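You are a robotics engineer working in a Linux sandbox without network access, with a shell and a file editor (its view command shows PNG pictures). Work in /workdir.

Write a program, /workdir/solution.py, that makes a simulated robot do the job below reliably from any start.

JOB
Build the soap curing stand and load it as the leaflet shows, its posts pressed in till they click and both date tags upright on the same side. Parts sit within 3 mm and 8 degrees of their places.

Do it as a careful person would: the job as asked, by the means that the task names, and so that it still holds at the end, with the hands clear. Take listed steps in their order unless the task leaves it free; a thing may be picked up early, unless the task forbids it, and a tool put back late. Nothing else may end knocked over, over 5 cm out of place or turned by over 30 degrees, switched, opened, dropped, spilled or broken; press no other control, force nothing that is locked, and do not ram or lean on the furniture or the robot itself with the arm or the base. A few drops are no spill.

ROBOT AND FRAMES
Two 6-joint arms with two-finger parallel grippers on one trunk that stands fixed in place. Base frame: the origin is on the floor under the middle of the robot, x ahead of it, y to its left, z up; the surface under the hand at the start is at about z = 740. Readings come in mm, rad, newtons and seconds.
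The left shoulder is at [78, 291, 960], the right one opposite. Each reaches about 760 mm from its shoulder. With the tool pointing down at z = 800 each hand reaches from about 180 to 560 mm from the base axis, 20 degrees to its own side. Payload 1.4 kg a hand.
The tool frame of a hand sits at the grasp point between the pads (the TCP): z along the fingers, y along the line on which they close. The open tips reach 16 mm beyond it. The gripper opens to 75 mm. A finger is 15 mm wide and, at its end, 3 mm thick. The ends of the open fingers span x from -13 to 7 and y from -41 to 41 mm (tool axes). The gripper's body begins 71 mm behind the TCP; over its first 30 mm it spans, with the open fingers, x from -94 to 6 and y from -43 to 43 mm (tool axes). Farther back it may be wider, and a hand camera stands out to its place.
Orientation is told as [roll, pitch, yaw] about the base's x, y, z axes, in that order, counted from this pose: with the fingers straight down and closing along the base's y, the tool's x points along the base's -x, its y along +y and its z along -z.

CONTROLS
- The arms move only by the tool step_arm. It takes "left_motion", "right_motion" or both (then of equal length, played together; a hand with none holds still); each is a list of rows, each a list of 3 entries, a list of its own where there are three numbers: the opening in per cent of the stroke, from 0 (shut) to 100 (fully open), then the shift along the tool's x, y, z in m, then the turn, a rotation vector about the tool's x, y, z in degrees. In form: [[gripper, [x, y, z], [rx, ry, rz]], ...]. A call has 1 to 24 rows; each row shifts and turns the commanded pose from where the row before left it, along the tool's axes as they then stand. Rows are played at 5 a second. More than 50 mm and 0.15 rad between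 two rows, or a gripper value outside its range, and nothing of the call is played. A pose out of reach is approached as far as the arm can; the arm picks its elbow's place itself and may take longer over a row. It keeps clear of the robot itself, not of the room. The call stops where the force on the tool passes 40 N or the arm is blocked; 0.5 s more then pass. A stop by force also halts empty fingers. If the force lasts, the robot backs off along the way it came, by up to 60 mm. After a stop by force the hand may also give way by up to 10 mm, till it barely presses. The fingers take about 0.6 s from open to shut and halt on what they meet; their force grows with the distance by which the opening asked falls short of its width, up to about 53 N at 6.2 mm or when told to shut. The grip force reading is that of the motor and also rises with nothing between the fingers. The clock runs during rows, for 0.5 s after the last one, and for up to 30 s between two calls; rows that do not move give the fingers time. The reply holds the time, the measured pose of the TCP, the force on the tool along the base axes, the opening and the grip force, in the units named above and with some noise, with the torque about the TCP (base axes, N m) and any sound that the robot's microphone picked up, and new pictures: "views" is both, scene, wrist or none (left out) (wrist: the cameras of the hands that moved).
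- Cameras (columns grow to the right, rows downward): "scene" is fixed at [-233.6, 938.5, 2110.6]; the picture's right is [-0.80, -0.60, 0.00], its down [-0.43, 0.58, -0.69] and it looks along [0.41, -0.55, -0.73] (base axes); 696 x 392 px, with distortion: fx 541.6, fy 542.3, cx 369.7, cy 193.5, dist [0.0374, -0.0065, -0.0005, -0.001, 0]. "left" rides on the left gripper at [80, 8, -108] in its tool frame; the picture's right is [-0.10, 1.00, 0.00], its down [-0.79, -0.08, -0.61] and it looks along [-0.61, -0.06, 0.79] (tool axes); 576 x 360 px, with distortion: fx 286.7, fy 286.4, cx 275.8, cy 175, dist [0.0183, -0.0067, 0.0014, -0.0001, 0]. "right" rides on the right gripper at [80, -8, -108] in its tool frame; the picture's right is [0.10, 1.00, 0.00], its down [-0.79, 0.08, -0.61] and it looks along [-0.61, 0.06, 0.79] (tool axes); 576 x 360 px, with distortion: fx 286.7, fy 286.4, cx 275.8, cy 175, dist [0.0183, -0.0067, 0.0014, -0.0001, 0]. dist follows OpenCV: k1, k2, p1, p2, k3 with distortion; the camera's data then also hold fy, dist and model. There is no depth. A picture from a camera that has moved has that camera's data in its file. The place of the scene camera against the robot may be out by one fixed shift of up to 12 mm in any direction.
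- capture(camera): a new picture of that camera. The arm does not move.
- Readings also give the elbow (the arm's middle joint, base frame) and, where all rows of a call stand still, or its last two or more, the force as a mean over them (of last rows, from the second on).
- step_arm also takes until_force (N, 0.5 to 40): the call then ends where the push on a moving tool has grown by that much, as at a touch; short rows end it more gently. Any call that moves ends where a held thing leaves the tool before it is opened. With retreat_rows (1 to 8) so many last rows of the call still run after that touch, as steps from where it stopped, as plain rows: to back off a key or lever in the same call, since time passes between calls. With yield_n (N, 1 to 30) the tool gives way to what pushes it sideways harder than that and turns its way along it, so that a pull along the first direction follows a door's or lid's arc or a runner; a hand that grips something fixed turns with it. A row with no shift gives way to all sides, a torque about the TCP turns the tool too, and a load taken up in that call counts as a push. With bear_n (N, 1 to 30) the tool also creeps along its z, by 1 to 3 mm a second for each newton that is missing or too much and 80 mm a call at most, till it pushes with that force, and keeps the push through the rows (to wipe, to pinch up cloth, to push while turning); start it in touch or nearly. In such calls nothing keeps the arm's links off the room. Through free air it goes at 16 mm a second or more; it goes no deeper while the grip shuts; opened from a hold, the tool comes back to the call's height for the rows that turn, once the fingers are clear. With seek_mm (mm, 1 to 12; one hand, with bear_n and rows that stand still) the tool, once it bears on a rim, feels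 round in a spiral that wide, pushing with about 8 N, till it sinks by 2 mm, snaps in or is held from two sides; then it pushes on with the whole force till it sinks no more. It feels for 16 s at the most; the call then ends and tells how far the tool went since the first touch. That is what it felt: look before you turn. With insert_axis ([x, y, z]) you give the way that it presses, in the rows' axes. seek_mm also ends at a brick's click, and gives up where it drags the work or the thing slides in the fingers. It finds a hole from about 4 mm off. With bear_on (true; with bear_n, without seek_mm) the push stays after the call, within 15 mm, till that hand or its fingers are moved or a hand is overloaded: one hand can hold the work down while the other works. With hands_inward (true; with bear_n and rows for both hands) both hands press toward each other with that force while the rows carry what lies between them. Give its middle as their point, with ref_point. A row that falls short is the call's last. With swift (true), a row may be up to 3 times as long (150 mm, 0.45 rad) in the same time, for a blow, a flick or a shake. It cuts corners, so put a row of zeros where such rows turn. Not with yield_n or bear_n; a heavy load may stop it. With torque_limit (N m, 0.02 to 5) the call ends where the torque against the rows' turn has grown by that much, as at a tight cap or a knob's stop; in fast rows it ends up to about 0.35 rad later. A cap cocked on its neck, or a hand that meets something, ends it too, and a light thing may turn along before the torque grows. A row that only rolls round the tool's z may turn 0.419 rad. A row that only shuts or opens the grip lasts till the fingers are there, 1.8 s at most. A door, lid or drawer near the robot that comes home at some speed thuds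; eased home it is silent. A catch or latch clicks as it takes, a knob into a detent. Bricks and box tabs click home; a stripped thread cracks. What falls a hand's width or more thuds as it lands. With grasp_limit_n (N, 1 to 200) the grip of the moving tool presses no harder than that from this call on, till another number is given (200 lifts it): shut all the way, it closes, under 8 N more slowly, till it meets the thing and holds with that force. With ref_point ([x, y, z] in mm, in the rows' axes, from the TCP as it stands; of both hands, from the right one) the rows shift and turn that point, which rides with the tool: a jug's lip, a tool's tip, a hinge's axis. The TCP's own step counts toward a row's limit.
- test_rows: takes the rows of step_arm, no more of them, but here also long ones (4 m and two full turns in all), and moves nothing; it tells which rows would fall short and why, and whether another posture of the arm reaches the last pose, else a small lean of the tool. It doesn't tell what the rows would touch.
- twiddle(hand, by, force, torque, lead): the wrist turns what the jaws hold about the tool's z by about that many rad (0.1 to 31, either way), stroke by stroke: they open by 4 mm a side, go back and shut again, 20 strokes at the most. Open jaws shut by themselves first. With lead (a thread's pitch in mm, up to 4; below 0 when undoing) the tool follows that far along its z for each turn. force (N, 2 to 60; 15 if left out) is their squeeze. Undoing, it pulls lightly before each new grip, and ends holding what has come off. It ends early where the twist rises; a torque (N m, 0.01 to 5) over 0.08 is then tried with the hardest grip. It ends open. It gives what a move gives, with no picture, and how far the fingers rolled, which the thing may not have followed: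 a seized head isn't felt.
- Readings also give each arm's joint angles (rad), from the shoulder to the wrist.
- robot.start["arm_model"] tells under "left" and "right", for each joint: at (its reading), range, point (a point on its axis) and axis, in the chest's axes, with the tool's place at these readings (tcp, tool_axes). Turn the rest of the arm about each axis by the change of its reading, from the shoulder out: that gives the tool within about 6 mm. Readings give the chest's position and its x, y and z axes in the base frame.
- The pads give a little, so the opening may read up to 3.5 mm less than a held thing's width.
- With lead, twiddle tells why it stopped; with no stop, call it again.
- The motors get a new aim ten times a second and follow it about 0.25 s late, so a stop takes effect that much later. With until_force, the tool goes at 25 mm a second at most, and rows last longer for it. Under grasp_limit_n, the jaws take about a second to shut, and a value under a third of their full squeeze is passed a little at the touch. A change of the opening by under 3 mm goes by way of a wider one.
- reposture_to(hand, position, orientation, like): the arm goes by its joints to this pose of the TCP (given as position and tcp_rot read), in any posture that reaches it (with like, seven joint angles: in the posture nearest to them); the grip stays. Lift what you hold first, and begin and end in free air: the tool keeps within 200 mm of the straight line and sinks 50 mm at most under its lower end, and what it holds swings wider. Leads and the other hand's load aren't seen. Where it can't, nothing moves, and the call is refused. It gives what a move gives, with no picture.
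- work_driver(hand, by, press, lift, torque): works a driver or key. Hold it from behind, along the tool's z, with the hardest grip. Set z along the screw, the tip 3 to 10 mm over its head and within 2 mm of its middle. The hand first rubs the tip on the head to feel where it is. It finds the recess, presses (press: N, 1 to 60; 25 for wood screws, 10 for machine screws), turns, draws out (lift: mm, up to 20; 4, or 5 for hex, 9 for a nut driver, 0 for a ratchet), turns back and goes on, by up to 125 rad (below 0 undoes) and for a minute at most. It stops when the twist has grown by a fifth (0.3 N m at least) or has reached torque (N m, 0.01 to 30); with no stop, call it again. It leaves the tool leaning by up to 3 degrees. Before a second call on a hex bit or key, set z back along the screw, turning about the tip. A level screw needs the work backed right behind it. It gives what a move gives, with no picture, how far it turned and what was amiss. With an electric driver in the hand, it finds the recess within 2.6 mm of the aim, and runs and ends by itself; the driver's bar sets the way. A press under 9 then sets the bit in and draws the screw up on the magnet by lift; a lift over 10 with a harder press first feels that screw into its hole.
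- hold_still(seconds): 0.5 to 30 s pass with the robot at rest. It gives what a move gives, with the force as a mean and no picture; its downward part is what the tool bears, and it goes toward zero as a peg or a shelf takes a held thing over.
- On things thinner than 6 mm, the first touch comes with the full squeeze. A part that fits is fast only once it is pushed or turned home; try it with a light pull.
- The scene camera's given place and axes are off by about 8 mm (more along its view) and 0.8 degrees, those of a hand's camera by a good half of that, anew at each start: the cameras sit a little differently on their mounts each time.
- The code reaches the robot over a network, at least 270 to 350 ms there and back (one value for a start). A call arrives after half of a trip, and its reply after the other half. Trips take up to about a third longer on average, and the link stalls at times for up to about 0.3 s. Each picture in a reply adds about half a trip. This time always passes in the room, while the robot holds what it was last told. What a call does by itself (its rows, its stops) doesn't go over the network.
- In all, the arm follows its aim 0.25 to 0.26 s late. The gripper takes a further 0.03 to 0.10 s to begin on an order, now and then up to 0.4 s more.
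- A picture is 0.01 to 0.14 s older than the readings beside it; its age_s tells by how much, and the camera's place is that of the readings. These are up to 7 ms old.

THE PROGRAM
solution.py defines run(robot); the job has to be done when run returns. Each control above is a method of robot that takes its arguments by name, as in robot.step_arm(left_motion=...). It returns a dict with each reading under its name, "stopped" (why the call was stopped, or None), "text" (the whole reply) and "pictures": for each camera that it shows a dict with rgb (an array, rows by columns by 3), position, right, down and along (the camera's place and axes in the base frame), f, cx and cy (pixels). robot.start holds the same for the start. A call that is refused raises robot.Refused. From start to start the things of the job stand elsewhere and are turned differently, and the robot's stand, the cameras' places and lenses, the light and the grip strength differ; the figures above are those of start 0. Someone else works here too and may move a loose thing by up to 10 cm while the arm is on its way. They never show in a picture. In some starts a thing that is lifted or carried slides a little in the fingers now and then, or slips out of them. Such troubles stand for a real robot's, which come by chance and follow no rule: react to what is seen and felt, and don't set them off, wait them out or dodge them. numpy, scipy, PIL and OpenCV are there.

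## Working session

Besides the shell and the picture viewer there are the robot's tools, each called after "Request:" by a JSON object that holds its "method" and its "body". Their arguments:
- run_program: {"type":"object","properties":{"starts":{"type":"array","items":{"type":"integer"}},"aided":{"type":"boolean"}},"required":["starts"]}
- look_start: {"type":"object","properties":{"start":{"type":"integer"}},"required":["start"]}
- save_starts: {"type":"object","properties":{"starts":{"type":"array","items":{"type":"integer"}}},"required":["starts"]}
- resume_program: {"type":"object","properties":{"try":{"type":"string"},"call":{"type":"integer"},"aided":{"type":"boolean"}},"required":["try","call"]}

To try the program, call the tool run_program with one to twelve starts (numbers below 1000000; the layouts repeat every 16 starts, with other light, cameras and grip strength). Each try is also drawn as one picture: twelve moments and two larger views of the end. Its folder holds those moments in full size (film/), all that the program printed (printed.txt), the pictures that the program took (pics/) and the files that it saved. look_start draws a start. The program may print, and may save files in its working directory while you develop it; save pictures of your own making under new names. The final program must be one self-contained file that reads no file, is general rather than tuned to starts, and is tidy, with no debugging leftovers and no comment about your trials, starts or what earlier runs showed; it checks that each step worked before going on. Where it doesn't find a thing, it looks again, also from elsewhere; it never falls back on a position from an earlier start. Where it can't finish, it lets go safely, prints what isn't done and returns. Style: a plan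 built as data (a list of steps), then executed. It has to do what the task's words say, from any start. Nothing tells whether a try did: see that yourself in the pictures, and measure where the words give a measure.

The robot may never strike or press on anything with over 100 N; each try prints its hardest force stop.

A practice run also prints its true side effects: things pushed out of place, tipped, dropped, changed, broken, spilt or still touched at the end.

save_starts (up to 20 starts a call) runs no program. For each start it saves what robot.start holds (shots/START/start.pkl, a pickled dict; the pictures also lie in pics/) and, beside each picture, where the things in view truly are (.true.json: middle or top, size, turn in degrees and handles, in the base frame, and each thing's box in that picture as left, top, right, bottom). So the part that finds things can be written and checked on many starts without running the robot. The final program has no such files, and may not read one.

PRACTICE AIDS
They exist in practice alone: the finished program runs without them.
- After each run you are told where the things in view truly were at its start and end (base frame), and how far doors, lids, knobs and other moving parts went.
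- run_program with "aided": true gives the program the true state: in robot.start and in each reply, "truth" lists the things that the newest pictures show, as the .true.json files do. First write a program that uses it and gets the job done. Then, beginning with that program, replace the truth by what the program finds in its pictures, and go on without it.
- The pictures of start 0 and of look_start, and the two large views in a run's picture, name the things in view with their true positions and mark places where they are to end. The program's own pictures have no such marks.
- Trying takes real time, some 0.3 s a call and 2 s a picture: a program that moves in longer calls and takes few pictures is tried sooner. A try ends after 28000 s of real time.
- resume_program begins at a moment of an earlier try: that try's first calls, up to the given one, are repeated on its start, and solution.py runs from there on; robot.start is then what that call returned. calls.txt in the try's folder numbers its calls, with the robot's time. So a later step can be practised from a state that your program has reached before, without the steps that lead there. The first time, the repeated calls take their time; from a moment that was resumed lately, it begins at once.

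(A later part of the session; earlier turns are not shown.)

```bash
cd /workdir; cat src/25_shapes.py src/30_picture.py
```

```text
# -------------------------------------------------------------------------------- shapes
# An edge sample is a row of a point, the normals of its two faces and a kind.

OUTLINE, RIM = 0, 1
Shape = namedtuple("Shape", "edges boxes rounding")
TABLE_Z, MAT_Z = 740.0, 746.0
POCKETS_Y = (121.1, 78.6, 36.05, -36.05, -78.6, -121.1)
HOLES = {"back left": (34, 162.1), "back right": (34, -162.1),
         "front left": (-34, 162.1), "front right": (-34, -162.1)}
SLOT_X, POCKET_DEPTH, SLOT_DEPTH = -36.1, 12.0, 12.0
TRAY_TOP = {"base": 30.0, "deck": 20.0}
PLATE_TOP = {"base": 18.0, "deck": 8.0}
SOAP_HALF, TAG_HALF = np.array([35.0, 11.0, 25.0]), np.array([1.5, 20.0, 20.0])
POST_BODY, POST_PEG = 82.0, 12.0
# The deck's handle without its ends, which a finger may brush.
HANDLE_HALF = np.array([20.0, 5.0, 19.0])
CORNERS = np.array(list(itertools.product((-1, 1), repeat=3)))


def edge(start, end, face, other, kind, spacing, least=1):
    start, end = np.array(start, float), np.array(end, float)
    length = norm(end - start)
    count = max(least, int(length / spacing))
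    margin = min(1.0 / length, 0.5)
    along = margin + (np.arange(count) + 0.5) / count * (1 - 2 * margin)
    return np.c_[start + (end - start) * along[:, None], np.tile(np.r_[face, other, kind], (count, 1))]


def box_edges(centre, half, spacing):
    found = []
    for k, a, b in itertools.product(range(3), (-1, 1), (-1, 1)):
        along, face, other = np.eye(3)[k], a * np.eye(3)[k - 1], b * np.eye(3)[k - 2]
        middle = centre + (face + other) * half
        found.append(edge(middle - along * half, middle + along * half, face, other, OUTLINE, spacing,
                          least=12 if along @ half > 9 else 3))
    return np.vstack(found)


def recess_edges(centre, half, spacing):
    return np.vstack([edge(centre + (out - along) * half, centre + (out + along) * half, Z, -out, RIM, spacing)
                      for out, along in ((X, Y), (-X, Y), (Y, X), (-Y, X))])


def spokes(count):
    angle = np.arange(count) * 2 * np.pi / count
    return np.c_[np.cos(angle), np.sin(angle), np.zeros(count)]


def tray_shape(name):
    plate, top = PLATE_TOP[name], TRAY_TOP[name]
    boxes = [(plate / 2 * Z, np.array([50, 178, plate / 2])), (top / 2 * Z, np.array([46, 141, top / 2]))]
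    edges = [box_edges(centre, half, 8) for centre, half in boxes]
    edges += [recess_edges(np.array([0, y, top]), np.array([36.3, 12.3, 0]), 5.5) for y in POCKETS_Y]
    edges.append(recess_edges(np.array([SLOT_X, 0, top]), np.array([2.1, 21, 0]), 4))
    for x, y in HOLES.values():
        out = spokes(20)
        edges.append(np.c_[[x, y, plate] + out * (6.0 if name == "deck" else 5.4),
                           np.tile(Z, (20, 1)), -out, np.full(20, RIM)])
    if name == "deck":
        boxes.append((39 * Z, HANDLE_HALF))
    return Shape(np.vstack(edges), boxes, 0.0)


def block_shape(half, rounding, spacing):
    return Shape(box_edges(np.zeros(3), half - rounding, spacing), [(np.zeros(3), half)], rounding)


def post_shape():
    """A post about its middle: chamfered peg below, pointed peg above."""
    end = POST_BODY / 2
    parts = [[(0, -end - POST_PEG), (3.6, -end - POST_PEG), (5, -end - POST_PEG + 2), (5, -end)],
             [(0, -end), (9, -end), (9, end), (0, end)],
             [(5, end), (5, end + 7), (2.8, end + POST_PEG), (0, end + POST_PEG)]]
    edges = []
    for part, out in itertools.product(parts, spokes(16)):
        sides = [carry(turn(Z, half), out) for half in (-11.25, 11.25)]
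        before = None
        for (r0, z0), (r1, z1) in zip(part, part[1:]):
            face, *facets = (unit(radial * (z1 - z0) - Z * (r1 - r0)) for radial in [out] + sides)
            if z1 > z0:
                edges.append(edge(out * r0 + Z * z0, out * r1 + Z * z1, *facets, OUTLINE, 4 if r0 > 8 else 1.6))
            if before is not None:
                edges.append(np.r_[out * r0 + Z * z0, before, face, OUTLINE][None])
            before = face
    boxes = [(np.zeros(3), np.array([7.0, 8.5, end])), (np.zeros(3), np.array([2.0, 2.5, end + POST_PEG]))]
    return Shape(np.vstack(edges), boxes, 0.0)


SHAPES = {"base": tray_shape("base"), "deck": tray_shape("deck"), "post": post_shape(),
          "soap": block_shape(SOAP_HALF, 1.2, 4.5), "tag": block_shape(TAG_HALF, 0.3, 2.5)}


def finger_points(opening):
    """Points on the outlines of both fingers, in the tool frame."""
    points = []
    for z, thickness in ((16, 2.5), (6, 3.5), (-4, 5), (-15, 6.7), (-27, 12), (-40, 18), (-53, 24), (-71, 24)):
        far = -7 - (16 - z)
        for x in np.linspace(7.5, far, 2 + int((16 - z) / 17)):
            points += [(x, side * (opening / 2 + out), z) for side in (-1, 1) for out in (0, thickness)]
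    return np.array(points)


class Thing:
    """A part of the job: its kind (a key of SHAPES), colour and last known pose."""

    def __init__(self, kind, colour, pose):
        self.kind, self.colour, self.pose = kind, colour, pose
        self.shape = SHAPES[kind]
        self.seat, self.failures = None, []

    @property
    def position(self):
        return self.pose[:3, 3]

    @property
    def name(self):
        return f"{self.colour} {self.kind}" if self.kind in ("soap", "tag") else self.kind

    def covers(self, points, margin):
        """Which points lie above or below the thing, or within a margin of it."""
        corners = np.vstack([centre + half * CORNERS for centre, half in self.shape.boxes])
        middle, size, yaw = cv2.minAreaRect(carry(self.pose, corners)[:, :2].astype(np.float32))
        local = (points[..., :2] - middle) @ turn(Z, yaw)[:2, :2]
        return np.all(abs(local) < np.array(size) / 2 + margin, -1)


# ------------------------------------------------------------------------------ pictures

# Logs of red over green and of green over blue. Charcoal is a grey darker than what is round it.
COLOURS = {"grey": (0.04, 0.12), "charcoal": (0.17, 0.2), "clay": (-0.13, 0.35), "rose": (0.36, 0.03),
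           "honey": (0.27, 1.05), "blue": (-0.25, -0.15), "orange": (0.36, 0.7), "wood": (0.27, 0.42),
           "brown": (0.42, 0.4)}
UNSEEN, GREY, CHARCOAL = -1, 0, 1


def unlike(logs, colour):
    """How far the logs of colours are from a named colour, which pales in bright light."""
    red, green, blue = np.moveaxis(logs, -1, 0)
    strength = 1 - 0.7 * (green - 4.95).clip(0)
    return np.hypot(red - green - strength * COLOURS[colour][0], 0.7 * (green - blue - strength * COLOURS[colour][1]))


def camera_pose(shot):
    left, _, right = np.linalg.svd(np.array([shot["right"], shot["down"], shot["along"]]).T)
    pose = shift(shot["position"])
    pose[:3, :3] = left @ right
    return pose


class Picture:
    """A picture of a hand camera, with the pose that it was taken from."""

    def __init__(self, shot, arm):
        self.arm, self.width = arm, arm.width
        self.joints = arm.chain.solve(camera_pose(shot) @ inverse(arm.mount))[0]
        self.rgb = cv2.GaussianBlur(np.asarray(shot["rgb"], np.uint8), (0, 0), 0.6)
        self.focal = np.array([shot["f"], shot.get("fy", shot["f"])])
        self.centre = np.array([shot["cx"], shot["cy"]])
        self.dist = np.array(shot.get("dist", np.zeros(5)), float)
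        self.size = np.array(self.rgb.shape[1::-1])
        self.update()

    def update(self):
        """Works out the camera's pose, and which pixels the hand covers."""
        self.tool = self.arm.true(self.joints)
        self.pose = self.tool @ self.arm.eye
        self.hand = np.zeros(self.rgb.shape[:2], np.uint8)
        fingers = finger_points(self.width + 0.01)
        body = np.array(list(itertools.product((7, -94), (-46, 46), (-66, -100))), float)
        for part in (fingers[fingers[:, 1] > 0], fingers[fingers[:, 1] < 0], body):
            pixels = self.project(carry(self.tool, part))
            cv2.fillConvexPoly(self.hand, cv2.convexHull(pixels.round().astype(np.int32)), 1)
        self.hand = cv2.dilate(self.hand, np.ones((9, 9), np.uint8))

    def local(self, points):
        return (points - self.pose[:3, 3]) @ self.pose[:3, :3]

    def project(self, points):
        local = self.local(points)
        x, y = np.moveaxis(local[..., :2] / np.maximum(local[..., 2:], 1), -1, 0).clip(-4, 4)
        k1, k2, p1, p2 = self.dist[:4]
        r2 = np.minimum(x * x + y * y, 2)
        radial = 1 + k1 * r2 + k2 * r2 * r2
        return self.centre + self.focal * np.stack([x * radial + 2 * p1 * x * y + p2 * (r2 + 2 * x * x),
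                                                    y * radial + p1 * (r2 + 2 * y * y) + 2 * p2 * x * y], -1)

    def sees(self, points, pixels):
        """Which points lie in the picture and not behind the hand."""
        inside = np.all((pixels > 2) & (pixels < self.size - 3), -1) & (self.local(points)[..., 2] > 20)
        whole = np.where(inside[..., None], pixels, 0).round().astype(int)
        in_tool = (points - self.tool[:3, 3]) @ self.tool[:3, :3]
        between = (abs(in_tool[..., 1]) < self.width / 2 + 2) & (self.width > 14) & (in_tool[..., 2] > -60)
        return inside & ((self.hand[whole[..., 1], whole[..., 0]] == 0) | (in_tool[..., 0] > 9) | between)

    def colours(self, pixels):
        """The colours at a two-dimensional array of pixels."""
        pixels = pixels.astype(np.float32)
        return cv2.remap(self.rgb, pixels[..., 0], pixels[..., 1], cv2.INTER_LINEAR,
                         borderMode=cv2.BORDER_REPLICATE).astype(np.float32)

    def named(self):
        """The number of the nearest named colour of each pixel."""
        logs = np.log(self.rgb.astype(np.float32) + 6)
        distances = [unlike(logs, colour) for colour in COLOURS]
        distances[CHARCOAL] += (logs[..., 1] > 4.8)
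        named = np.argmin(distances, 0).astype(np.int8)
        around = cv2.morphologyEx(logs[..., 1], cv2.MORPH_CLOSE, np.ones((91, 91), np.uint8))
        dark = (around - logs[..., 1] > 0.42) & (logs[..., 1] < 4.65)
        return np.where(named <= CHARCOAL, dark, named)

    def labels(self, points):
        """The number of the named colour at each point, or UNSEEN."""
        pixels = self.project(points)
        seen = self.sees(points, pixels)
        columns, rows = pixels[seen].round().astype(int).T
        found = np.full(seen.shape, UNSEEN, np.int8)
        found[seen] = self.named[rows, columns]
        return found


def hidden(eye, points, boxes, inset=0.3):
    """Which points have one of the boxes between them and the eye."""
    found = np.zeros(len(points), bool)
    way = eye - points + 1e-9
    for centre, half in boxes:
        low, high = (centre - half + inset - points) / way, (centre + half - inset - points) / way
        enter, leave = np.minimum(low, high).max(1), np.maximum(low, high).min(1)
        found |= (leave > np.maximum(enter, 0)) & (enter < 1)
    return found


def visible_edges(picture, thing, pose, others=()):
    """Points on the edges that the picture shows of a thing, their outward normals and kinds."""
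    edges, boxes, rounding = thing.shape
    if thing.kind == "post":
        pose = pose @ turn(Z, heading(carry(inverse(pose), picture.pose[:3, 3])))
    eye = carry(inverse(pose), picture.pose[:3, 3])
    way = eye - edges[:, :3]
    front, back = (way * edges[:, 3:6]).sum(1) > 0, (way * edges[:, 6:9]).sum(1) > 0
    edges = edges[np.where(edges[:, 9] == RIM, front, front != back)]
    points, kinds = edges[:, :3], edges[:, 9]
    normals = unit(np.cross(np.cross(edges[:, 3:6], edges[:, 6:9]), points - eye))
    outward = edges[:, 6:9] + edges[:, 3:6] * (kinds == OUTLINE)[:, None]
    normals *= np.sign((normals * outward).sum(1))[:, None]
    points = points + rounding * normals
    keep = np.ones(len(points), bool)
    if len(boxes) > 1:
        keep = ~hidden(eye, points, boxes) & ((kinds == RIM) | ~hidden(2 * points - eye, points, boxes))
    points, normals, kinds = carry(pose, points[keep]), normals[keep] @ pose[:3, :3].T, kinds[keep]
    keep = picture.sees(points, picture.project(points))
    for other in others:
        back = inverse(other.pose)
        keep &= ~hidden(carry(back, picture.pose[:3, 3]), carry(back, points), other.shape.boxes)
    return points[keep], normals[keep], kinds[keep]


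def edge_strength(rgb, thing, kinds):
    """How much the colours along lines across a thing's edges look like leaving it, at each step."""
    logs = np.log(rgb + 6)
    if thing.kind in TRAY_TOP:
        like = logs[..., 0] - logs[..., 2] * (kinds == OUTLINE)[:, None]
        return 0.95 * (like[:, 2:-6] - like[:, 6:-2])
    away, light = unlike(logs, thing.colour), logs[..., 1]
    own = (2.5 - away[:, :-8] / 0.12).clip(0, 1)
    if thing.colour == "charcoal":
        away, own = away + 0.7 * light, own * ((4.8 - light[:, :-8]) / 0.2).clip(0, 1)
    rise = np.sqrt((away[:, 6:-2] - away[:, 2:-6]).clip(0) * (away[:, 8:] - away[:, :-8]).clip(0))
    shading = (abs(light[:, 2:-6] - light[:, 6:-2]) - 0.03).clip(0, 0.2)
    return own * (rise + shading * (0.5 if thing.kind == "post" else 0.2))


def match_edges(picture, thing, pixels, across, kinds, reach):
    """How far outward each edge lies from where it is expected (pixels), and how clear it is."""
    steps = np.arange(-reach - 2, reach + 2.01, 0.5)
    line = pixels[:, None] + across[:, None] * steps[:, None]
    along = across[:, None, ::-1] * [1.3, -1.3]
    rgb = sum(picture.colours(line + k * along) for k in (-1, 0, 1)) / 3
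    drop = edge_strength(rgb, thing, kinds)
    slope = norm(rgb[:, 4:-2] - rgb[:, 2:-4])
    peak = (slope[:, 1:-1] >= slope[:, :-2]) & (slope[:, 1:-1] > slope[:, 2:])
    merit = peak * np.sqrt(drop.clip(0, 0.5)) * np.exp(-0.8 * (steps[4:-4] / reach) ** 2)
    best, rows = merit.argmax(1), np.arange(len(pixels))
    before, top, after = (slope[rows, best + k] for k in range(3))
    offset = steps[best + 4] + 0.25 * (before - after) / np.minimum(before - 2 * top + after, -1e-6)
    clear = np.clip((drop[rows, best] - 0.02) / 0.1, 0, 1) * (merit.max(1) > 0)
    return offset.clip(-reach, reach), clear


Fit = namedtuple("Fit", "pose support samples information")


def moved(pose, step):
    """A pose shifted and turned about its own origin, both along the base frame's axes."""
    return shift(pose[:3, 3] + step[:3]) @ twist(np.r_[0, 0, 0, step[3:]]) @ shift(-pose[:3, 3]) @ pose


def step_between(start, end):
    return np.r_[end[:3, 3] - start[:3, 3], cv2.Rodrigues(end[:3, :3] @ start[:3, :3].T)[0].ravel()]


def spread(along, degrees, axes=np.eye(3)):
    """The information matrix of a pose known to so many mm and degrees along the given axes."""
    sigma = np.r_[np.broadcast_to(along, 3), np.radians(np.broadcast_to(degrees, 3))]
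    both = np.kron(np.eye(2), axes)
    return both @ np.diag(sigma ** -2.0) @ both.T


def fit_edges(pictures, thing, start, prior, reaches, others=(), expected=None):
    """Moves the thing's model from start onto its edges in the pictures.

    prior holds it to the expected pose. Each of several pictures may be off by a pixel or
    two. support counts the edge samples that agree in the end.
    """
    pose, expected, size = start, start if expected is None else expected, 6 + 2 * len(pictures)
    stiffness, slips = np.eye(size) * (0.5 if len(pictures) > 1 else 1e6), np.zeros(size - 6)
    stiffness[:6, :6] = prior
    for reach in reaches:
        rows, offsets, weights = [np.zeros((0, size))], [[]], [[]]
        for k, picture in enumerate(pictures):
            points, normals, kinds = visible_edges(picture, thing, pose, others)
            if len(points):
                across, own = (normals @ picture.pose[:3, :3])[:, :2], slice(2 * k, 2 * k + 2)
                scale = picture.focal[0] / picture.local(points)[:, 2] / norm(across)
                row = np.zeros((len(points), size))
                row[:, :6] = np.c_[normals, np.cross(points - pose[:3, 3], normals)] * scale[:, None]
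                row[:, 6:][:, own] = unit(across)
                offset, clear = match_edges(picture, thing, picture.project(points) + slips[own], unit(across),
                                            kinds, reach)
                rows.append(row)
                offsets.append(offset)
                weights.append(clear)
        rows, offsets, weights = np.vstack(rows), np.concatenate(offsets), np.concatenate(weights)
        astray, step = np.r_[step_between(expected, pose), slips], np.zeros(size)
        for k in range(4):
            weighted = rows.T * (0.3 * weights / (1 + ((offsets - rows @ step) * (2 + k) / reach) ** 2))
            step = np.linalg.solve(weighted @ rows + stiffness, weighted @ offsets - stiffness @ astray)
        pose, slips = moved(pose, step[:6]), slips + step[6:]
    agreed = weights * np.exp(-0.5 * ((offsets - rows @ step) / max(0.6, 0.25 * reach)) ** 2)
    return Fit(pose, agreed.sum(), len(agreed), (weighted @ rows)[:6, :6])


def share(fit):
    return fit.support / max(fit.samples, 12)
```

```bash
cd /workdir; cat src/40_trays.py src/45_search.py src/50_room.py
```

```text
# ----------------------------------------------------- the trays, and calibration by them

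def floor_plan(corner, size, cell, height):
    """A level grid of points; rows run along x and columns along y."""
    xs, ys = (corner[k] + cell * np.arange(int(size[k] / cell)) for k in (0, 1))
    return np.stack(np.meshgrid(xs, ys, [height], indexing="ij"), -1)[:, :, 0]


def patch(half, yaw, cell, size):
    """A turned rectangle as a filter kernel for such a grid."""
    points = floor_plan((-size * cell, -size * cell), [(2 * size + 1.5) * cell] * 2, cell, 0)
    local = abs(points @ turn(Z, yaw)[:3, :2])
    return np.clip((np.array(half[:2]) - local) / cell + 0.5, 0, 1).prod(-1).astype(np.float32)


def spot_trays(picture):
    """Finds base and deck as long wooden patches and fits them. The darker one is the base."""
    cell = 5.0
    grid = floor_plan((200, -650), (560, 1100), cell, MAT_Z + 20)
    pixels = picture.project(grid)
    rgb, seen = picture.colours(pixels) + 10, picture.sees(grid, pixels).astype(np.float32)
    warmth = np.log(rgb[..., 0] / rgb[..., 2])
    wooden = np.tanh((warmth - np.percentile(warmth[seen > 0], 20) - 0.35) * 6).astype(np.float32) * seen
    yaws, scores = np.arange(-24, 25, 4), []
    for yaw in yaws:
        inner, outer = patch((46, 172), yaw, cell, 44), patch((76, 210), yaw, cell, 44)
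        ring = outer - patch((60, 190), yaw, cell, 44)
        scores.append(cv2.filter2D(wooden, -1, inner / inner.sum() - ring / ring.sum(), borderType=0))
    best, best_yaw, found = np.max(scores, 0), np.argmax(scores, 0), []
    for _ in range(4):
        cell_at = np.unravel_index(best.argmax(), best.shape)
        guess = level(np.r_[grid[cell_at][:2], MAT_Z], yaws[best_yaw[cell_at]])
        inside = np.all(abs(carry(inverse(guess), grid)[..., :2]) < (45, 170), -1) & (seen > 0)
        best[np.all(abs(carry(inverse(guess), grid)[..., :2]) < (80, 200), -1)] = -9
        for kind, colour in (("base", "brown"), ("deck", "wood")):
            thing = Thing(kind, colour, guess)
            fit = max((fit_edges([picture], thing, guess @ shift((x, y, 0)), spread(30, 5), (12, 9, 6, 4, 3, 2))
                       for x in (-7, 7) for y in (-24, -8, 8, 24)), key=lambda fit: fit.support)
            thing.pose = fit.pose
            if share(fit) > 0.55 and fit.support > 120 and inside.any():
                found.append((thing, fit.support, np.median(rgb[inside][:, 1])))
    pairs = [(base, deck) for base, deck in itertools.permutations(found, 2)
             if (base[0].kind, deck[0].kind) == ("base", "deck") and base[2] < 0.8 * deck[2]]
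    if not pairs:
        return None
    base, deck = max(pairs, key=lambda pair: pair[0][1] + pair[1][1])
    return base[0], deck[0]


def sight_trays(picture, trays):
    """Fits the trays in a picture whose camera may point several degrees off."""
    logs = np.log(picture.rgb.astype(np.float32) + 10)
    maps = []
    for channel in (logs[..., 0] - logs[..., 2], logs[..., 0]):
        right, down = (cv2.Sobel(channel, -1, k, 1 - k) / 4 for k in (1, 0))
        for cos, sin, _ in spokes(12).tolist():
            fall = (-(right * cos + down * sin) - abs(right * sin - down * cos) - 0.02).clip(0, 0.12)
            maps.append(cv2.GaussianBlur(cv2.dilate(fall, np.ones((5, 5))), (0, 0), 1.5)[::2, ::2])
    maps = np.pad(np.array(maps), ((0, 0), (60, 60), (60, 60)))
    samples = [visible_edges(picture, tray, tray.pose) for tray in trays]
    points, normals, kinds = (np.concatenate(part)[::3] for part in zip(*samples))
    camera, steps, tried = picture.pose, np.arange(-4, 5, 1), []
    for right, down, roll in itertools.product(range(-48, 49, 16), range(-48, 49, 16), range(-6, 7, 2)):
        picture.pose = camera @ twist(np.r_[0, 0, 0, np.array([down, right]) / picture.focal, np.radians(roll)])
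        across = normals @ picture.pose[:3, :3]
        layer = (np.round(np.arctan2(across[:, 1], across[:, 0]) * 6 / np.pi) % 12 + 12 * kinds).astype(int)
        at = (picture.project(points) / 2).round().clip(-50, picture.size // 2 + 50).astype(int) + 60
        votes = maps[layer[:, None, None], at[:, 1, None, None] + steps[:, None], at[:, 0, None, None] + steps].sum(0)
        row, column = np.unravel_index(votes.argmax(), votes.shape)
        rest = np.array([steps[row], -steps[column]]) * 2 / picture.focal
        tried.append((votes.max(), picture.pose @ twist(np.r_[0, 0, 0, rest, 0])))
    picture.pose = camera
    starts = [camera @ inverse(pose) for _, pose in sorted(tried, key=lambda trial: -trial[0])[:4]]
    return [max((fit_edges([picture], tray, start @ tray.pose, spread(15, 2), (10, 7, 5, 3, 2, 2))
                 for start in starts), key=lambda fit: fit.support) for tray in trays]


FINGERTIP = np.array([7.5, 0.0, 12.7])


def find_fingertip(pictures):
    """Where the camera sees the shut fingers' tip: their outline is in all its pictures."""
    edges = 0
    for picture in pictures:
        logs = np.log(picture.rgb.astype(np.float32) + 10)
        edges += np.minimum(np.hypot(norm(cv2.Sobel(logs, -1, 1, 0)), norm(cv2.Sobel(logs, -1, 0, 1))), 3)
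    flank = [(0, side * (2.2 + 0.152 * back), -back) for back in range(2, 23) for side in (-1, 1)]
    outline = FINGERTIP + np.array(flank + [(0, y, 0) for y in np.linspace(-1, 1, 9)])
    pixels = picture.project(carry(picture.tool, np.vstack([outline, outline * (1, 0, 1) - 3 * Z, FINGERTIP])))
    offset = np.zeros(2)
    for step, count, calm in ((1.0, 24, 1), (0.1, 15, 0)):
        tries = offset + step * np.array(list(itertools.product(range(-count, count + 1), repeat=2)))
        at = (pixels[None, :-1] + tries[:, None]).astype(np.float32)
        on, within = np.split(cv2.remap(edges, at[..., 0], at[..., 1], cv2.INTER_CUBIC), 2, axis=1)
        offset = tries[(on.sum(1) - calm * within.sum(1)).argmax()]
    return (pixels[-1] + offset - picture.centre) / picture.focal


Sighting = namedtuple("Sighting", "picture tray in_camera weight")
ERROR_SIGMA = np.r_[np.radians([0.3, 0.3, 0.3, 4, 4, 4]), 30, 30, 30, 5, 5, 5, np.radians([0.5] * 3)]


def sighting(picture, tray, fit):
    """A tray's pose as one camera saw it, weighted in the tray's own axes."""
    axes = np.kron(np.eye(2), fit.pose[:3, :3])
    variance = inverse(axes.T @ fit.information @ axes + spread(50, 10)) + inverse(spread(0.6, 0.15))
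    return Sighting(picture, tray, inverse(picture.pose) @ fit.pose, np.linalg.cholesky(inverse(variance)).T)


def calibrate(arms, trays, sightings):
    """Fits the arms' errors and the trays' places so that all sightings agree."""
    def apply(values):
        for k, arm in enumerate(arms):
            arm.error = values[15 * k:15 * k + 15]
        for tray, (x, y, yaw) in zip(trays, values[30:].reshape(-1, 3)):
            tray.pose = level((x, y, MAT_Z), yaw)

    def misfit(seen):
        arm = seen.picture.arm
        return seen.weight @ difference(seen.tray.pose, arm.true(seen.picture.joints) @ arm.eye @ seen.in_camera)

    def belief(arm):
        """The errors are small, and nearly cancel at the TCP in front of the shoulder."""
        ahead = hand_pose(arm.chain.shoulder + (340, 0, -60))
        astray = arm.true(arm.chain.solve(ahead)[0])[:3, 3] - ahead[:3, 3]
        tip = carry(inverse(arm.eye), FINGERTIP)
        tip_astray = [] if arm.fingertip is None else (tip[:2] / tip[2] - arm.fingertip) / (0.002, 0.004)
        return np.r_[arm.error / ERROR_SIGMA, astray / (1.5, 3, 1.5), tip_astray]

    def residuals(values):
        apply(values)
        return np.concatenate([misfit(seen) for seen in sightings] + [belief(arm) for arm in arms])

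    values = np.r_[arms[0].error, arms[1].error,
                   np.ravel([(*tray.position[:2], heading(tray.pose[:3, 0])) for tray in trays])]
    probes = np.diag(np.r_[ERROR_SIGMA, ERROR_SIGMA, np.ones(3 * len(trays))] * 1e-3)
    for k in range(6):
        now = residuals(values)
        if k % 3 == 0:
            slopes = np.array([residuals(values + probe) - now for probe in probes]).T
        weights = np.ones(len(now))
        sizes = norm(now[:6 * len(sightings)].reshape(-1, 6))
        weights[:6 * len(sightings)] = np.repeat(1 / (1 + (sizes / max(4, 2 * np.median(sizes))) ** 2), 6)
        values = values - probes @ np.linalg.solve(slopes.T * weights @ slopes, slopes.T * weights @ now)
    apply(values)
    return np.array([norm(misfit(seen)) for seen in sightings])


def face_slot(tray, pictures):
    """Turns the tray's frame round if the pictures show its slot on the other side."""
    darkness = []
    for side in (1, -1):
        lines = np.array([[(side * (SLOT_X + x), y, TRAY_TOP[tray.kind]) for y in range(-16, 17, 4)]
                          for x in (-6, -1, 0, 1, 6)], float)
        ratios = []
        for picture in pictures:
            points = carry(tray.pose, lines)
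            pixels = picture.project(points)
            if picture.sees(points, pixels).all():
                light = np.median(picture.colours(pixels)[..., 0], 1) + 5
                ratios.append(light[1:4].min() / light[[0, 4]].min())
        darkness.append(np.median(ratios) if ratios else 0.9)
    if darkness[1] < darkness[0]:
        tray.pose = tray.pose @ turn(Z, 180)
    return darkness


# ------------------------------------------------------------- the table and what is on it
# Lengths on the table count from the place that is meant for the base.

TABLE_X, TABLE_Y, MAT_X, MAT_Y = (-257, 282), 600, (-222, 62), 436
SILL_Y, SILL_Z = 540, (215, 275)
LEAFLET_FOOT, LEAFLET_LEAN, LEAFLET_HALF = 82, 30, np.array([2.0, 210.0, 150.0])
PLATFORM = (shift((35, 0, 860)), (120, 428, 30))


def best_shift(pictures, borders, direction, shifts):
    """The shift at which pictures get darker across borders, each given as points and a step."""
    light = np.vstack([points - step for points, step in borders]) + shifts[:, None, None] * direction
    dark = np.vstack([points + step for points, step in borders]) + shifts[:, None, None] * direction
    total = np.zeros(len(shifts))
    for picture in pictures:
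        pixels = picture.project(light), picture.project(dark)
        fall = np.log(picture.colours(pixels[0])[..., 2] + 6) - np.log(picture.colours(pixels[1])[..., 2] + 6)
        total += (fall.clip(-0.5, 0.5) * picture.sees(light, pixels[0]) * picture.sees(dark, pixels[1])).sum(1)
    return shifts[total.argmax()] * direction


class Table:
    """Where the table with its mat, the walls, the window sill and the leaflet are."""

    def __init__(self, pictures, base):
        def line(start, end):
            return self.origin + np.linspace(start, end, 20)

        self.origin = np.r_[base.position[:2], TABLE_Z]
        shifts = np.arange(-160, 161, 2.0)
        self.origin += best_shift(pictures, [(line((x, -450, 0), (x, 450, 0)), 4 * np.sign(x) * X)
                                             for x in TABLE_X], X, shifts)
        self.origin += best_shift(pictures, [(line((-200, y, z), (50, y, z)), 4 * side * Y) for y, z, side in
                                             ((-TABLE_Y, 0, -1), (-MAT_Y, 6, 1), (MAT_Y, 6, -1))], Y, shifts)
        board = shift(self.origin + LEAFLET_FOOT * X) @ turn(Y, LEAFLET_LEAN) @ shift(LEAFLET_HALF[2] * Z)
        sides = [(carry(board, np.linspace((0, side, 0), (0, side, 0.9), 20) * LEAFLET_HALF), 5 * side * Y)
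                 for side in (-1, 1)]
        board = shift(best_shift(pictures, sides, Y, shifts)) @ board
        self.leaflet = (board @ shift(40 * X), LEAFLET_HALF + (40, 3, 3))
        self.holders = []
        self.fixtures = [self.block(TABLE_X, (-900, 2000), (-60, -5)), self.block(MAT_X, (-MAT_Y, MAT_Y), (-50, 1)),
                         self.leaflet,
                         self.block((TABLE_X[1], 600), (-900, 2000), (0, 900)),
                         self.block((-900, 600), (-900, -TABLE_Y), (0, 900)),
                         self.block((-900, 600), (-900, -SILL_Y), SILL_Z),
                         self.block(TABLE_X, (TABLE_Y + 30, 2000), (0, 80)),
                         PLATFORM]

    def block(self, *ranges):
        ranges = np.array(ranges, float)
        return shift(self.origin + ranges.mean(1)), np.diff(ranges)[:, 0] / 2

    def inside(self, points, xs, half_width):
        """How far points lie inside a rectangle on the table."""
        x, y = np.moveaxis((points - self.origin)[..., :2], -1, 0)
        return np.minimum(np.minimum(x - xs[0], xs[1] - x), half_width - abs(y))

    def ground(self, points):
        return np.where(self.inside(points, MAT_X, MAT_Y) > 0, MAT_Z, TABLE_Z)


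# The ways in which a thing can rest: its turn, the height of its middle and the yaws that differ.
STANCES = {"soap": [(np.eye(4), 25, 180), (turn(X, 90), 11, 180), (turn(Y, 90), 35, 180)],
           "tag": [(np.eye(4), 20, 180), (turn(Y, 90), 1.5, 90)],
           "post": [(np.eye(4), 56, 1), (turn(Y, 90), 9, 360)],
           "base": [(np.eye(4), 0, 180)], "deck": [(np.eye(4), 0, 180)]}
# The ways in which it can lean on something after a fall.
LEANING = {"soap": [(turn(X, 30), 27, 360), (turn(X, 60), 22, 360), (turn(Y, 30), 39, 360), (turn(Y, 60), 42, 360)],
           "tag": [(turn(Y, 30), 18, 360), (turn(Y, 60), 11, 360)],
           "post": [(turn(Y, tilt), 5 + 50 * abs(np.cos(np.radians(tilt))), 360) for tilt in (25, 50, 70, 110, 130, 155)]}
CELL, POST_PITCH = np.array([5.0, 5.0, 10.0]), 52.0


class Search:
    """Finds things by the colours that several pictures agree on in a grid of space."""

    def __init__(self, pictures, table, centre, radius, top=850):
        self.pictures, self.table = pictures, table
        low = np.maximum(centre[:2] - radius, table.origin[:2] + (TABLE_X[0], -TABLE_Y))
        high = np.minimum(centre[:2] + radius, table.origin[:2] + (TABLE_X[1], TABLE_Y - 20))
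        self.grid = np.moveaxis(np.mgrid[low[0]:high[0]:CELL[0], low[1]:high[1]:CELL[1],
                                         TABLE_Z + 6:top:CELL[2]], 0, -1).astype(np.float32)
        self.votes = np.zeros((len(COLOURS),) + self.grid.shape[:3], np.float32)
        for picture in pictures:
            labels = picture.labels(self.grid)
            weight = np.minimum(1, (380 / norm(self.grid - picture.pose[:3, 3])) ** 3)
            for number, votes in enumerate(self.votes):
                votes += weight * (labels == number)

    def occupancy(self, colour, others):
        """How surely each cell outside the known things is filled with a colour."""
        own, grey = self.votes[list(COLOURS).index(colour)], self.votes[GREY]
        if colour == "wood":
            own = own + 0.7 * self.votes[list(COLOURS).index("orange")]
        filled = own / (own + 2 * grey + 0.4 * (self.votes.sum(0) - own - grey) + 0.2)
        some = filled > 0.05
        known = Obstacles(others, [self.table.leaflet] + self.table.holders)
        filled[some] *= known.gaps(self.grid[some], far=6.0) > 4
        return filled

    def guesses(self, filled, boxes, stances):
        """For each stance and yaw of a shape: its pose, its height, and the best score and layer by place."""
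        corners = np.array(list(itertools.product((-1, 0, 1), repeat=3)))
        inner = [centre + corners * np.maximum(half - 5, 0) for centre, half in boxes]
        outer = np.vstack([(points + corners * 14)[abs(corners).sum(1) % 3 > 0] for points in inner])
        reach = norm(outer).max()
        pad = np.ceil(reach / CELL).astype(int)
        padded = np.pad(filled, np.c_[pad, pad])

        def mean(points):
            cells = np.unique((points / CELL).round().astype(int), axis=0) + pad
            return sum(padded[x:, y:, z:][tuple(slice(n) for n in filled.shape)] for x, y, z in cells) / len(cells)

        for stance, height, yaws in stances:
            lift = self.grid[..., 2] - self.table.ground(self.grid) - height
            unlikely = np.clip((abs(lift) - 5) / 40, 0, 0.25) + 9 * (lift < -6)
            for yaw in range(0, yaws, 5 if reach > 80 else 15):
                pose = turn(Z, yaw) @ stance
                around = carry(pose, outer)
                score = mean(carry(pose, np.vstack(inner))) - 0.7 * mean(around[around[:, 2] > -height]) - unlikely
                yield pose, height, score.max(2), score.argmax(2)

    def find_posts(self, others):
        """The four posts that stand in a row, and the bar that holds them."""
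        places = POST_PITCH * np.array([-1.5, -0.5, 0.5, 1.5])[:, None] * Y
        boxes = [(place, SHAPES["post"].boxes[0][1]) for place in places]
        pose, height, score, _ = max(self.guesses(self.occupancy("wood", others), boxes, [(np.eye(4), 56, 180)]),
                                     key=lambda guess: guess[2].max())
        middle = self.grid[np.unravel_index(score.argmax(), score.shape)][0].astype(float)
        pose = shift(np.r_[middle[:2], MAT_Z + height]) @ pose
        posts = [Thing("post", "wood", shift(place)) for place in carry(pose, places)]
        for post in posts + posts:
            post.pose = refit(self.pictures, post, spread((4, 4, 0.5), 0.3), (7, 5, 3, 2), others + posts).pose
        row = posts[-1].position - posts[0].position
        bar = level(np.mean([post.position for post in posts], 0) - (height - 7) * Z, heading(row))
        return (posts, (bar, np.array([112.0, 20.0, 7.0]))) if score.max() > 0.3 else ([], None)

    def find(self, kind, colour, count, others, fallen):
        """Up to count things of a kind and colour that are not among the others."""
        stances, prior = STANCES[kind][:1 if kind == "tag" else None], spread((12, 12, 3), (5, 5, 20))
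        if fallen and kind in LEANING:
            stances, prior = STANCES[kind] + LEANING[kind], spread((12, 12, 6), (12, 12, 20))
        guesses = self.guesses(self.occupancy(colour, others), SHAPES[kind].boxes[:1], stances)
        poses, heights, scores, layers = (np.array(part) for part in zip(*guesses))
        floor, found = self.grid[:, :, 0], []
        for _ in range(count + 3):
            if scores.max() < 0.12 or sum(share(fit) > 0.6 for fit, _ in found) >= count:
                break
            distance = norm(floor - floor[np.unravel_index(scores.max(0).argmax(), floor.shape[:2])])
            local = np.where(distance < 25, scores, -9).reshape(len(poses), -1)
            fits = []
            for k in np.argsort(-local.max(1))[:30 if fallen else 8]:
                cell = np.unravel_index(local[k].argmax(), floor.shape[:2])
                position = self.grid[cell][layers[k][cell]].astype(float)
                resting = self.table.ground(position) + heights[k]
                position[2] = resting if position[2] < resting + 9 else position[2]
                thing = Thing(kind, colour, shift(position) @ poses[k])
                fits.append(refit(self.pictures, thing, prior, (9, 6, 4, 3, 2), others))
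            for rank in range(2):
                thing.pose = max(fits, key=lambda fit: fit.support * share(fit)).pose
                fits.append(refit(self.pictures, thing, prior, (6, 4, 3, 2), others))
            fit = max(fits, key=lambda fit: fit.support * share(fit))
            thing.pose = fit.pose
            scores[:, distance < 18] = -9
            solid = [other for other in others if other.kind not in TRAY_TOP] + [other for _, other in found]
            core = carry(thing.pose, CORNERS * SHAPES[kind].boxes[0][1] / 2)
            if share(fit) > 0.3 and fit.samples > 60 and Obstacles(solid, [PLATFORM]).gaps(core).min() > 0:
                found.append((fit, thing))
                scores[:, thing.covers(floor, 12)] = -9
        return sorted(found, key=lambda entry: -share(entry[0]))[:count]


def refit(pictures, thing, prior, reaches, others):
    """Fits a thing from its last known pose, in the pictures that show it best."""
    def worth(picture):
        points = carry(thing.pose, thing.shape.edges[::7, :3])
        return picture.sees(points, picture.project(points)).mean() / norm(thing.position - picture.pose[:3, 3])

    near = [other for other in others if other is not thing and
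            (other.kind in TRAY_TOP or norm(other.position - thing.position) < 160)]
    return fit_edges(sorted(pictures, key=worth)[-6:], thing, thing.pose, prior, reaches, near)
# ------------------------------------------------------------------------- keeping clear

def hand_balls(opening):
    """The hand as balls (x, y, z, radius) in the tool frame."""
    body = [(x, y, z, 13) for x in np.linspace(-83, -4, 5) for y in (-33, -11, 11, 33) for z in (-76, -96)]
    motor = [(-44, 0, -122, 42), (-44, 0, -160, 42)]
    camera = [(87, 0, -117, 22)] + [(x, 0, -112, 10) for x in (18, 36, 54)]
    fingers = finger_points(opening)
    return np.vstack([np.c_[fingers, np.zeros(len(fingers))], body, motor, camera])


def surface_points(thing, spacing=14):
    """Points over the boxes of a thing, in its own frame."""
    points = []
    for centre, half in thing.shape.boxes:
        grid = np.array(list(itertools.product(*(np.linspace(-1, 1, 2 + int(2 * h / spacing)) for h in half))))
        points.append(centre + half * grid[abs(grid).max(1) == 1])
    return np.vstack(points)


class Obstacles:
    """Boxes to keep clear of, above the table."""

    def __init__(self, things, fixtures=()):
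        self.things = things
        boxes = [(thing.pose @ shift(centre), half) for thing in things for centre, half in thing.shape.boxes]
        poses, halves = zip(*(boxes + list(fixtures)))
        self.poses, self.halves = np.array(poses), np.array(halves, float)
        self.extent = (abs(self.poses[:, :3, :3]) @ self.halves[..., None])[..., 0]

    def gaps(self, points, radii=0.0, far=40.0):
        """How far each ball stays from the nearest box, up to far."""
        gaps = np.full(points.shape[:-1], far)
        radii = np.broadcast_to(radii, gaps.shape)
        cloud, centres = points.reshape(-1, 3), self.poses[:, :3, 3]
        away = np.maximum(cloud.min(0, initial=1e9) - centres, centres - cloud.max(0, initial=-1e9)) - self.extent
        some = away.max(1) < far + radii.max(initial=0)
        for pose, half, extent in zip(self.poses[some], self.halves[some], self.extent[some]):
            near = (abs(points - pose[:3, 3]) - extent).max(-1) < far + radii
            if near.any():
                beyond = abs((points[near] - pose[:3, 3]) @ pose[:3, :3]) - half
                gap = norm(np.maximum(beyond, 0)) + np.minimum(beyond.max(1), 0) - radii[near]
                gaps[near] = np.minimum(gaps[near], gap)
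        return gaps

    def clearance(self, arm, joints, balls, far=12.0):
        """The smallest gap of the hand, wrist and forearm for each row of joint readings."""
        tools = arm.true(joints)
        points = balls[:, :3] @ np.swapaxes(tools[:, :3, :3], 1, 2) + tools[:, None, :3, 3]
        elbow, end, wrist = np.split(arm.chain.links(arm.true_joints(joints)), 3, axis=1)
        forearm = end + (elbow - end) * np.array([[0], [0.25], [0.5], [0.75], [1]])
        motor = wrist + 58 * unit(np.cross(wrist - end, np.cross(Z, wrist - arm.chain.shoulder)))
        radii = np.r_[balls[:, 3], [45] * 5, 38]
        return self.gaps(np.concatenate([points, forearm, motor], 1), radii, far).min(1)


def raised(arm, joints, height, pull):
    """Joints that take the tool up to a height and nearer to the shoulder, as far as they can."""
    pose = arm.chain.forward(joints)
    inward = unit((arm.chain.shoulder - pose[:3, 3]) * (1, 1, 0))
    joints = arm.chain.solve(shift(max(0, height - pose[2, 3]) * Z + pull * inward) @ pose)[0]
    joints = joints + max(0, FOREARM_BEND + 0.45 - joints[2]) * np.array([0, -0.5, 1, -0.5, 0, 0])
    return np.clip(joints, JOINT_LOW + 0.07, JOINT_HIGH - 0.07)


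def eased(arm, corners, pace):
    """Joint readings along the corners, in rows that start and end gently, and the way gone."""
    fine = np.vstack([np.linspace(a, b, 30) for a, b in zip(corners, corners[1:])])
    poses = arm.chain.forward(fine)
    turned = np.linalg.norm(np.diff(poses[:, :3, :3], axis=0), axis=(1, 2)) * 215
    gone = np.r_[0, np.cumsum(np.maximum(norm(np.diff(poses[:, :3, 3], axis=0)), turned))]
    marks = [0.0]
    while marks[-1] < gone[-1] or len(marks) == 1:
        marks.append(min(gone[-1], marks[-1] + min(pace, 12 + marks[-1], 6 + 0.5 * (gone[-1] - marks[-1]))))
    return np.stack([np.interp(marks, gone, column) for column in fine.T], 1), np.array(marks)


def route(arm, goal, obstacles, margin):
    """The lowest way to the goal joints that keeps the hand and its load clear of things."""
    balls = hand_balls(max(arm.width, arm.opening))
    if arm.load:
        points = carry(arm.hold, surface_points(arm.load))
        balls = np.vstack([balls, np.c_[points, np.zeros(len(points))]])
    best = None
    for height, pull in ((0, 0), (880, 0), (920, 0), (960, 0), (960, 70), (1010, 0), (1010, 70), (1070, 100)):
        vias = [raised(arm, end, height, pull) for end in (arm.joints, goal)] if height else []
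        way, gone = eased(arm, [arm.joints] + vias + [goal], 32 if arm.load else 40)
        gaps = obstacles.clearance(arm, np.vstack([way, (way[1:] + way[:-1]) / 2]), balls, margin + 2.0)
        gone = np.r_[gone, (gone[1:] + gone[:-1]) / 2]
        wanted = np.minimum(gaps[0] + 0.15 * gone, gaps[len(way) - 1] + 0.15 * (gone.max() - gone)) - 2
        lack = (np.minimum(wanted, margin) - gaps).max()
        if best is None or lack < best[0]:
            best = lack, way[1:], gaps.min() - min(gaps[0], gaps[len(way) - 1], 4)
        if lack <= 0:
            break
    if best[2] < -3:
        raise Trouble("no free way")
    return best[1]
```

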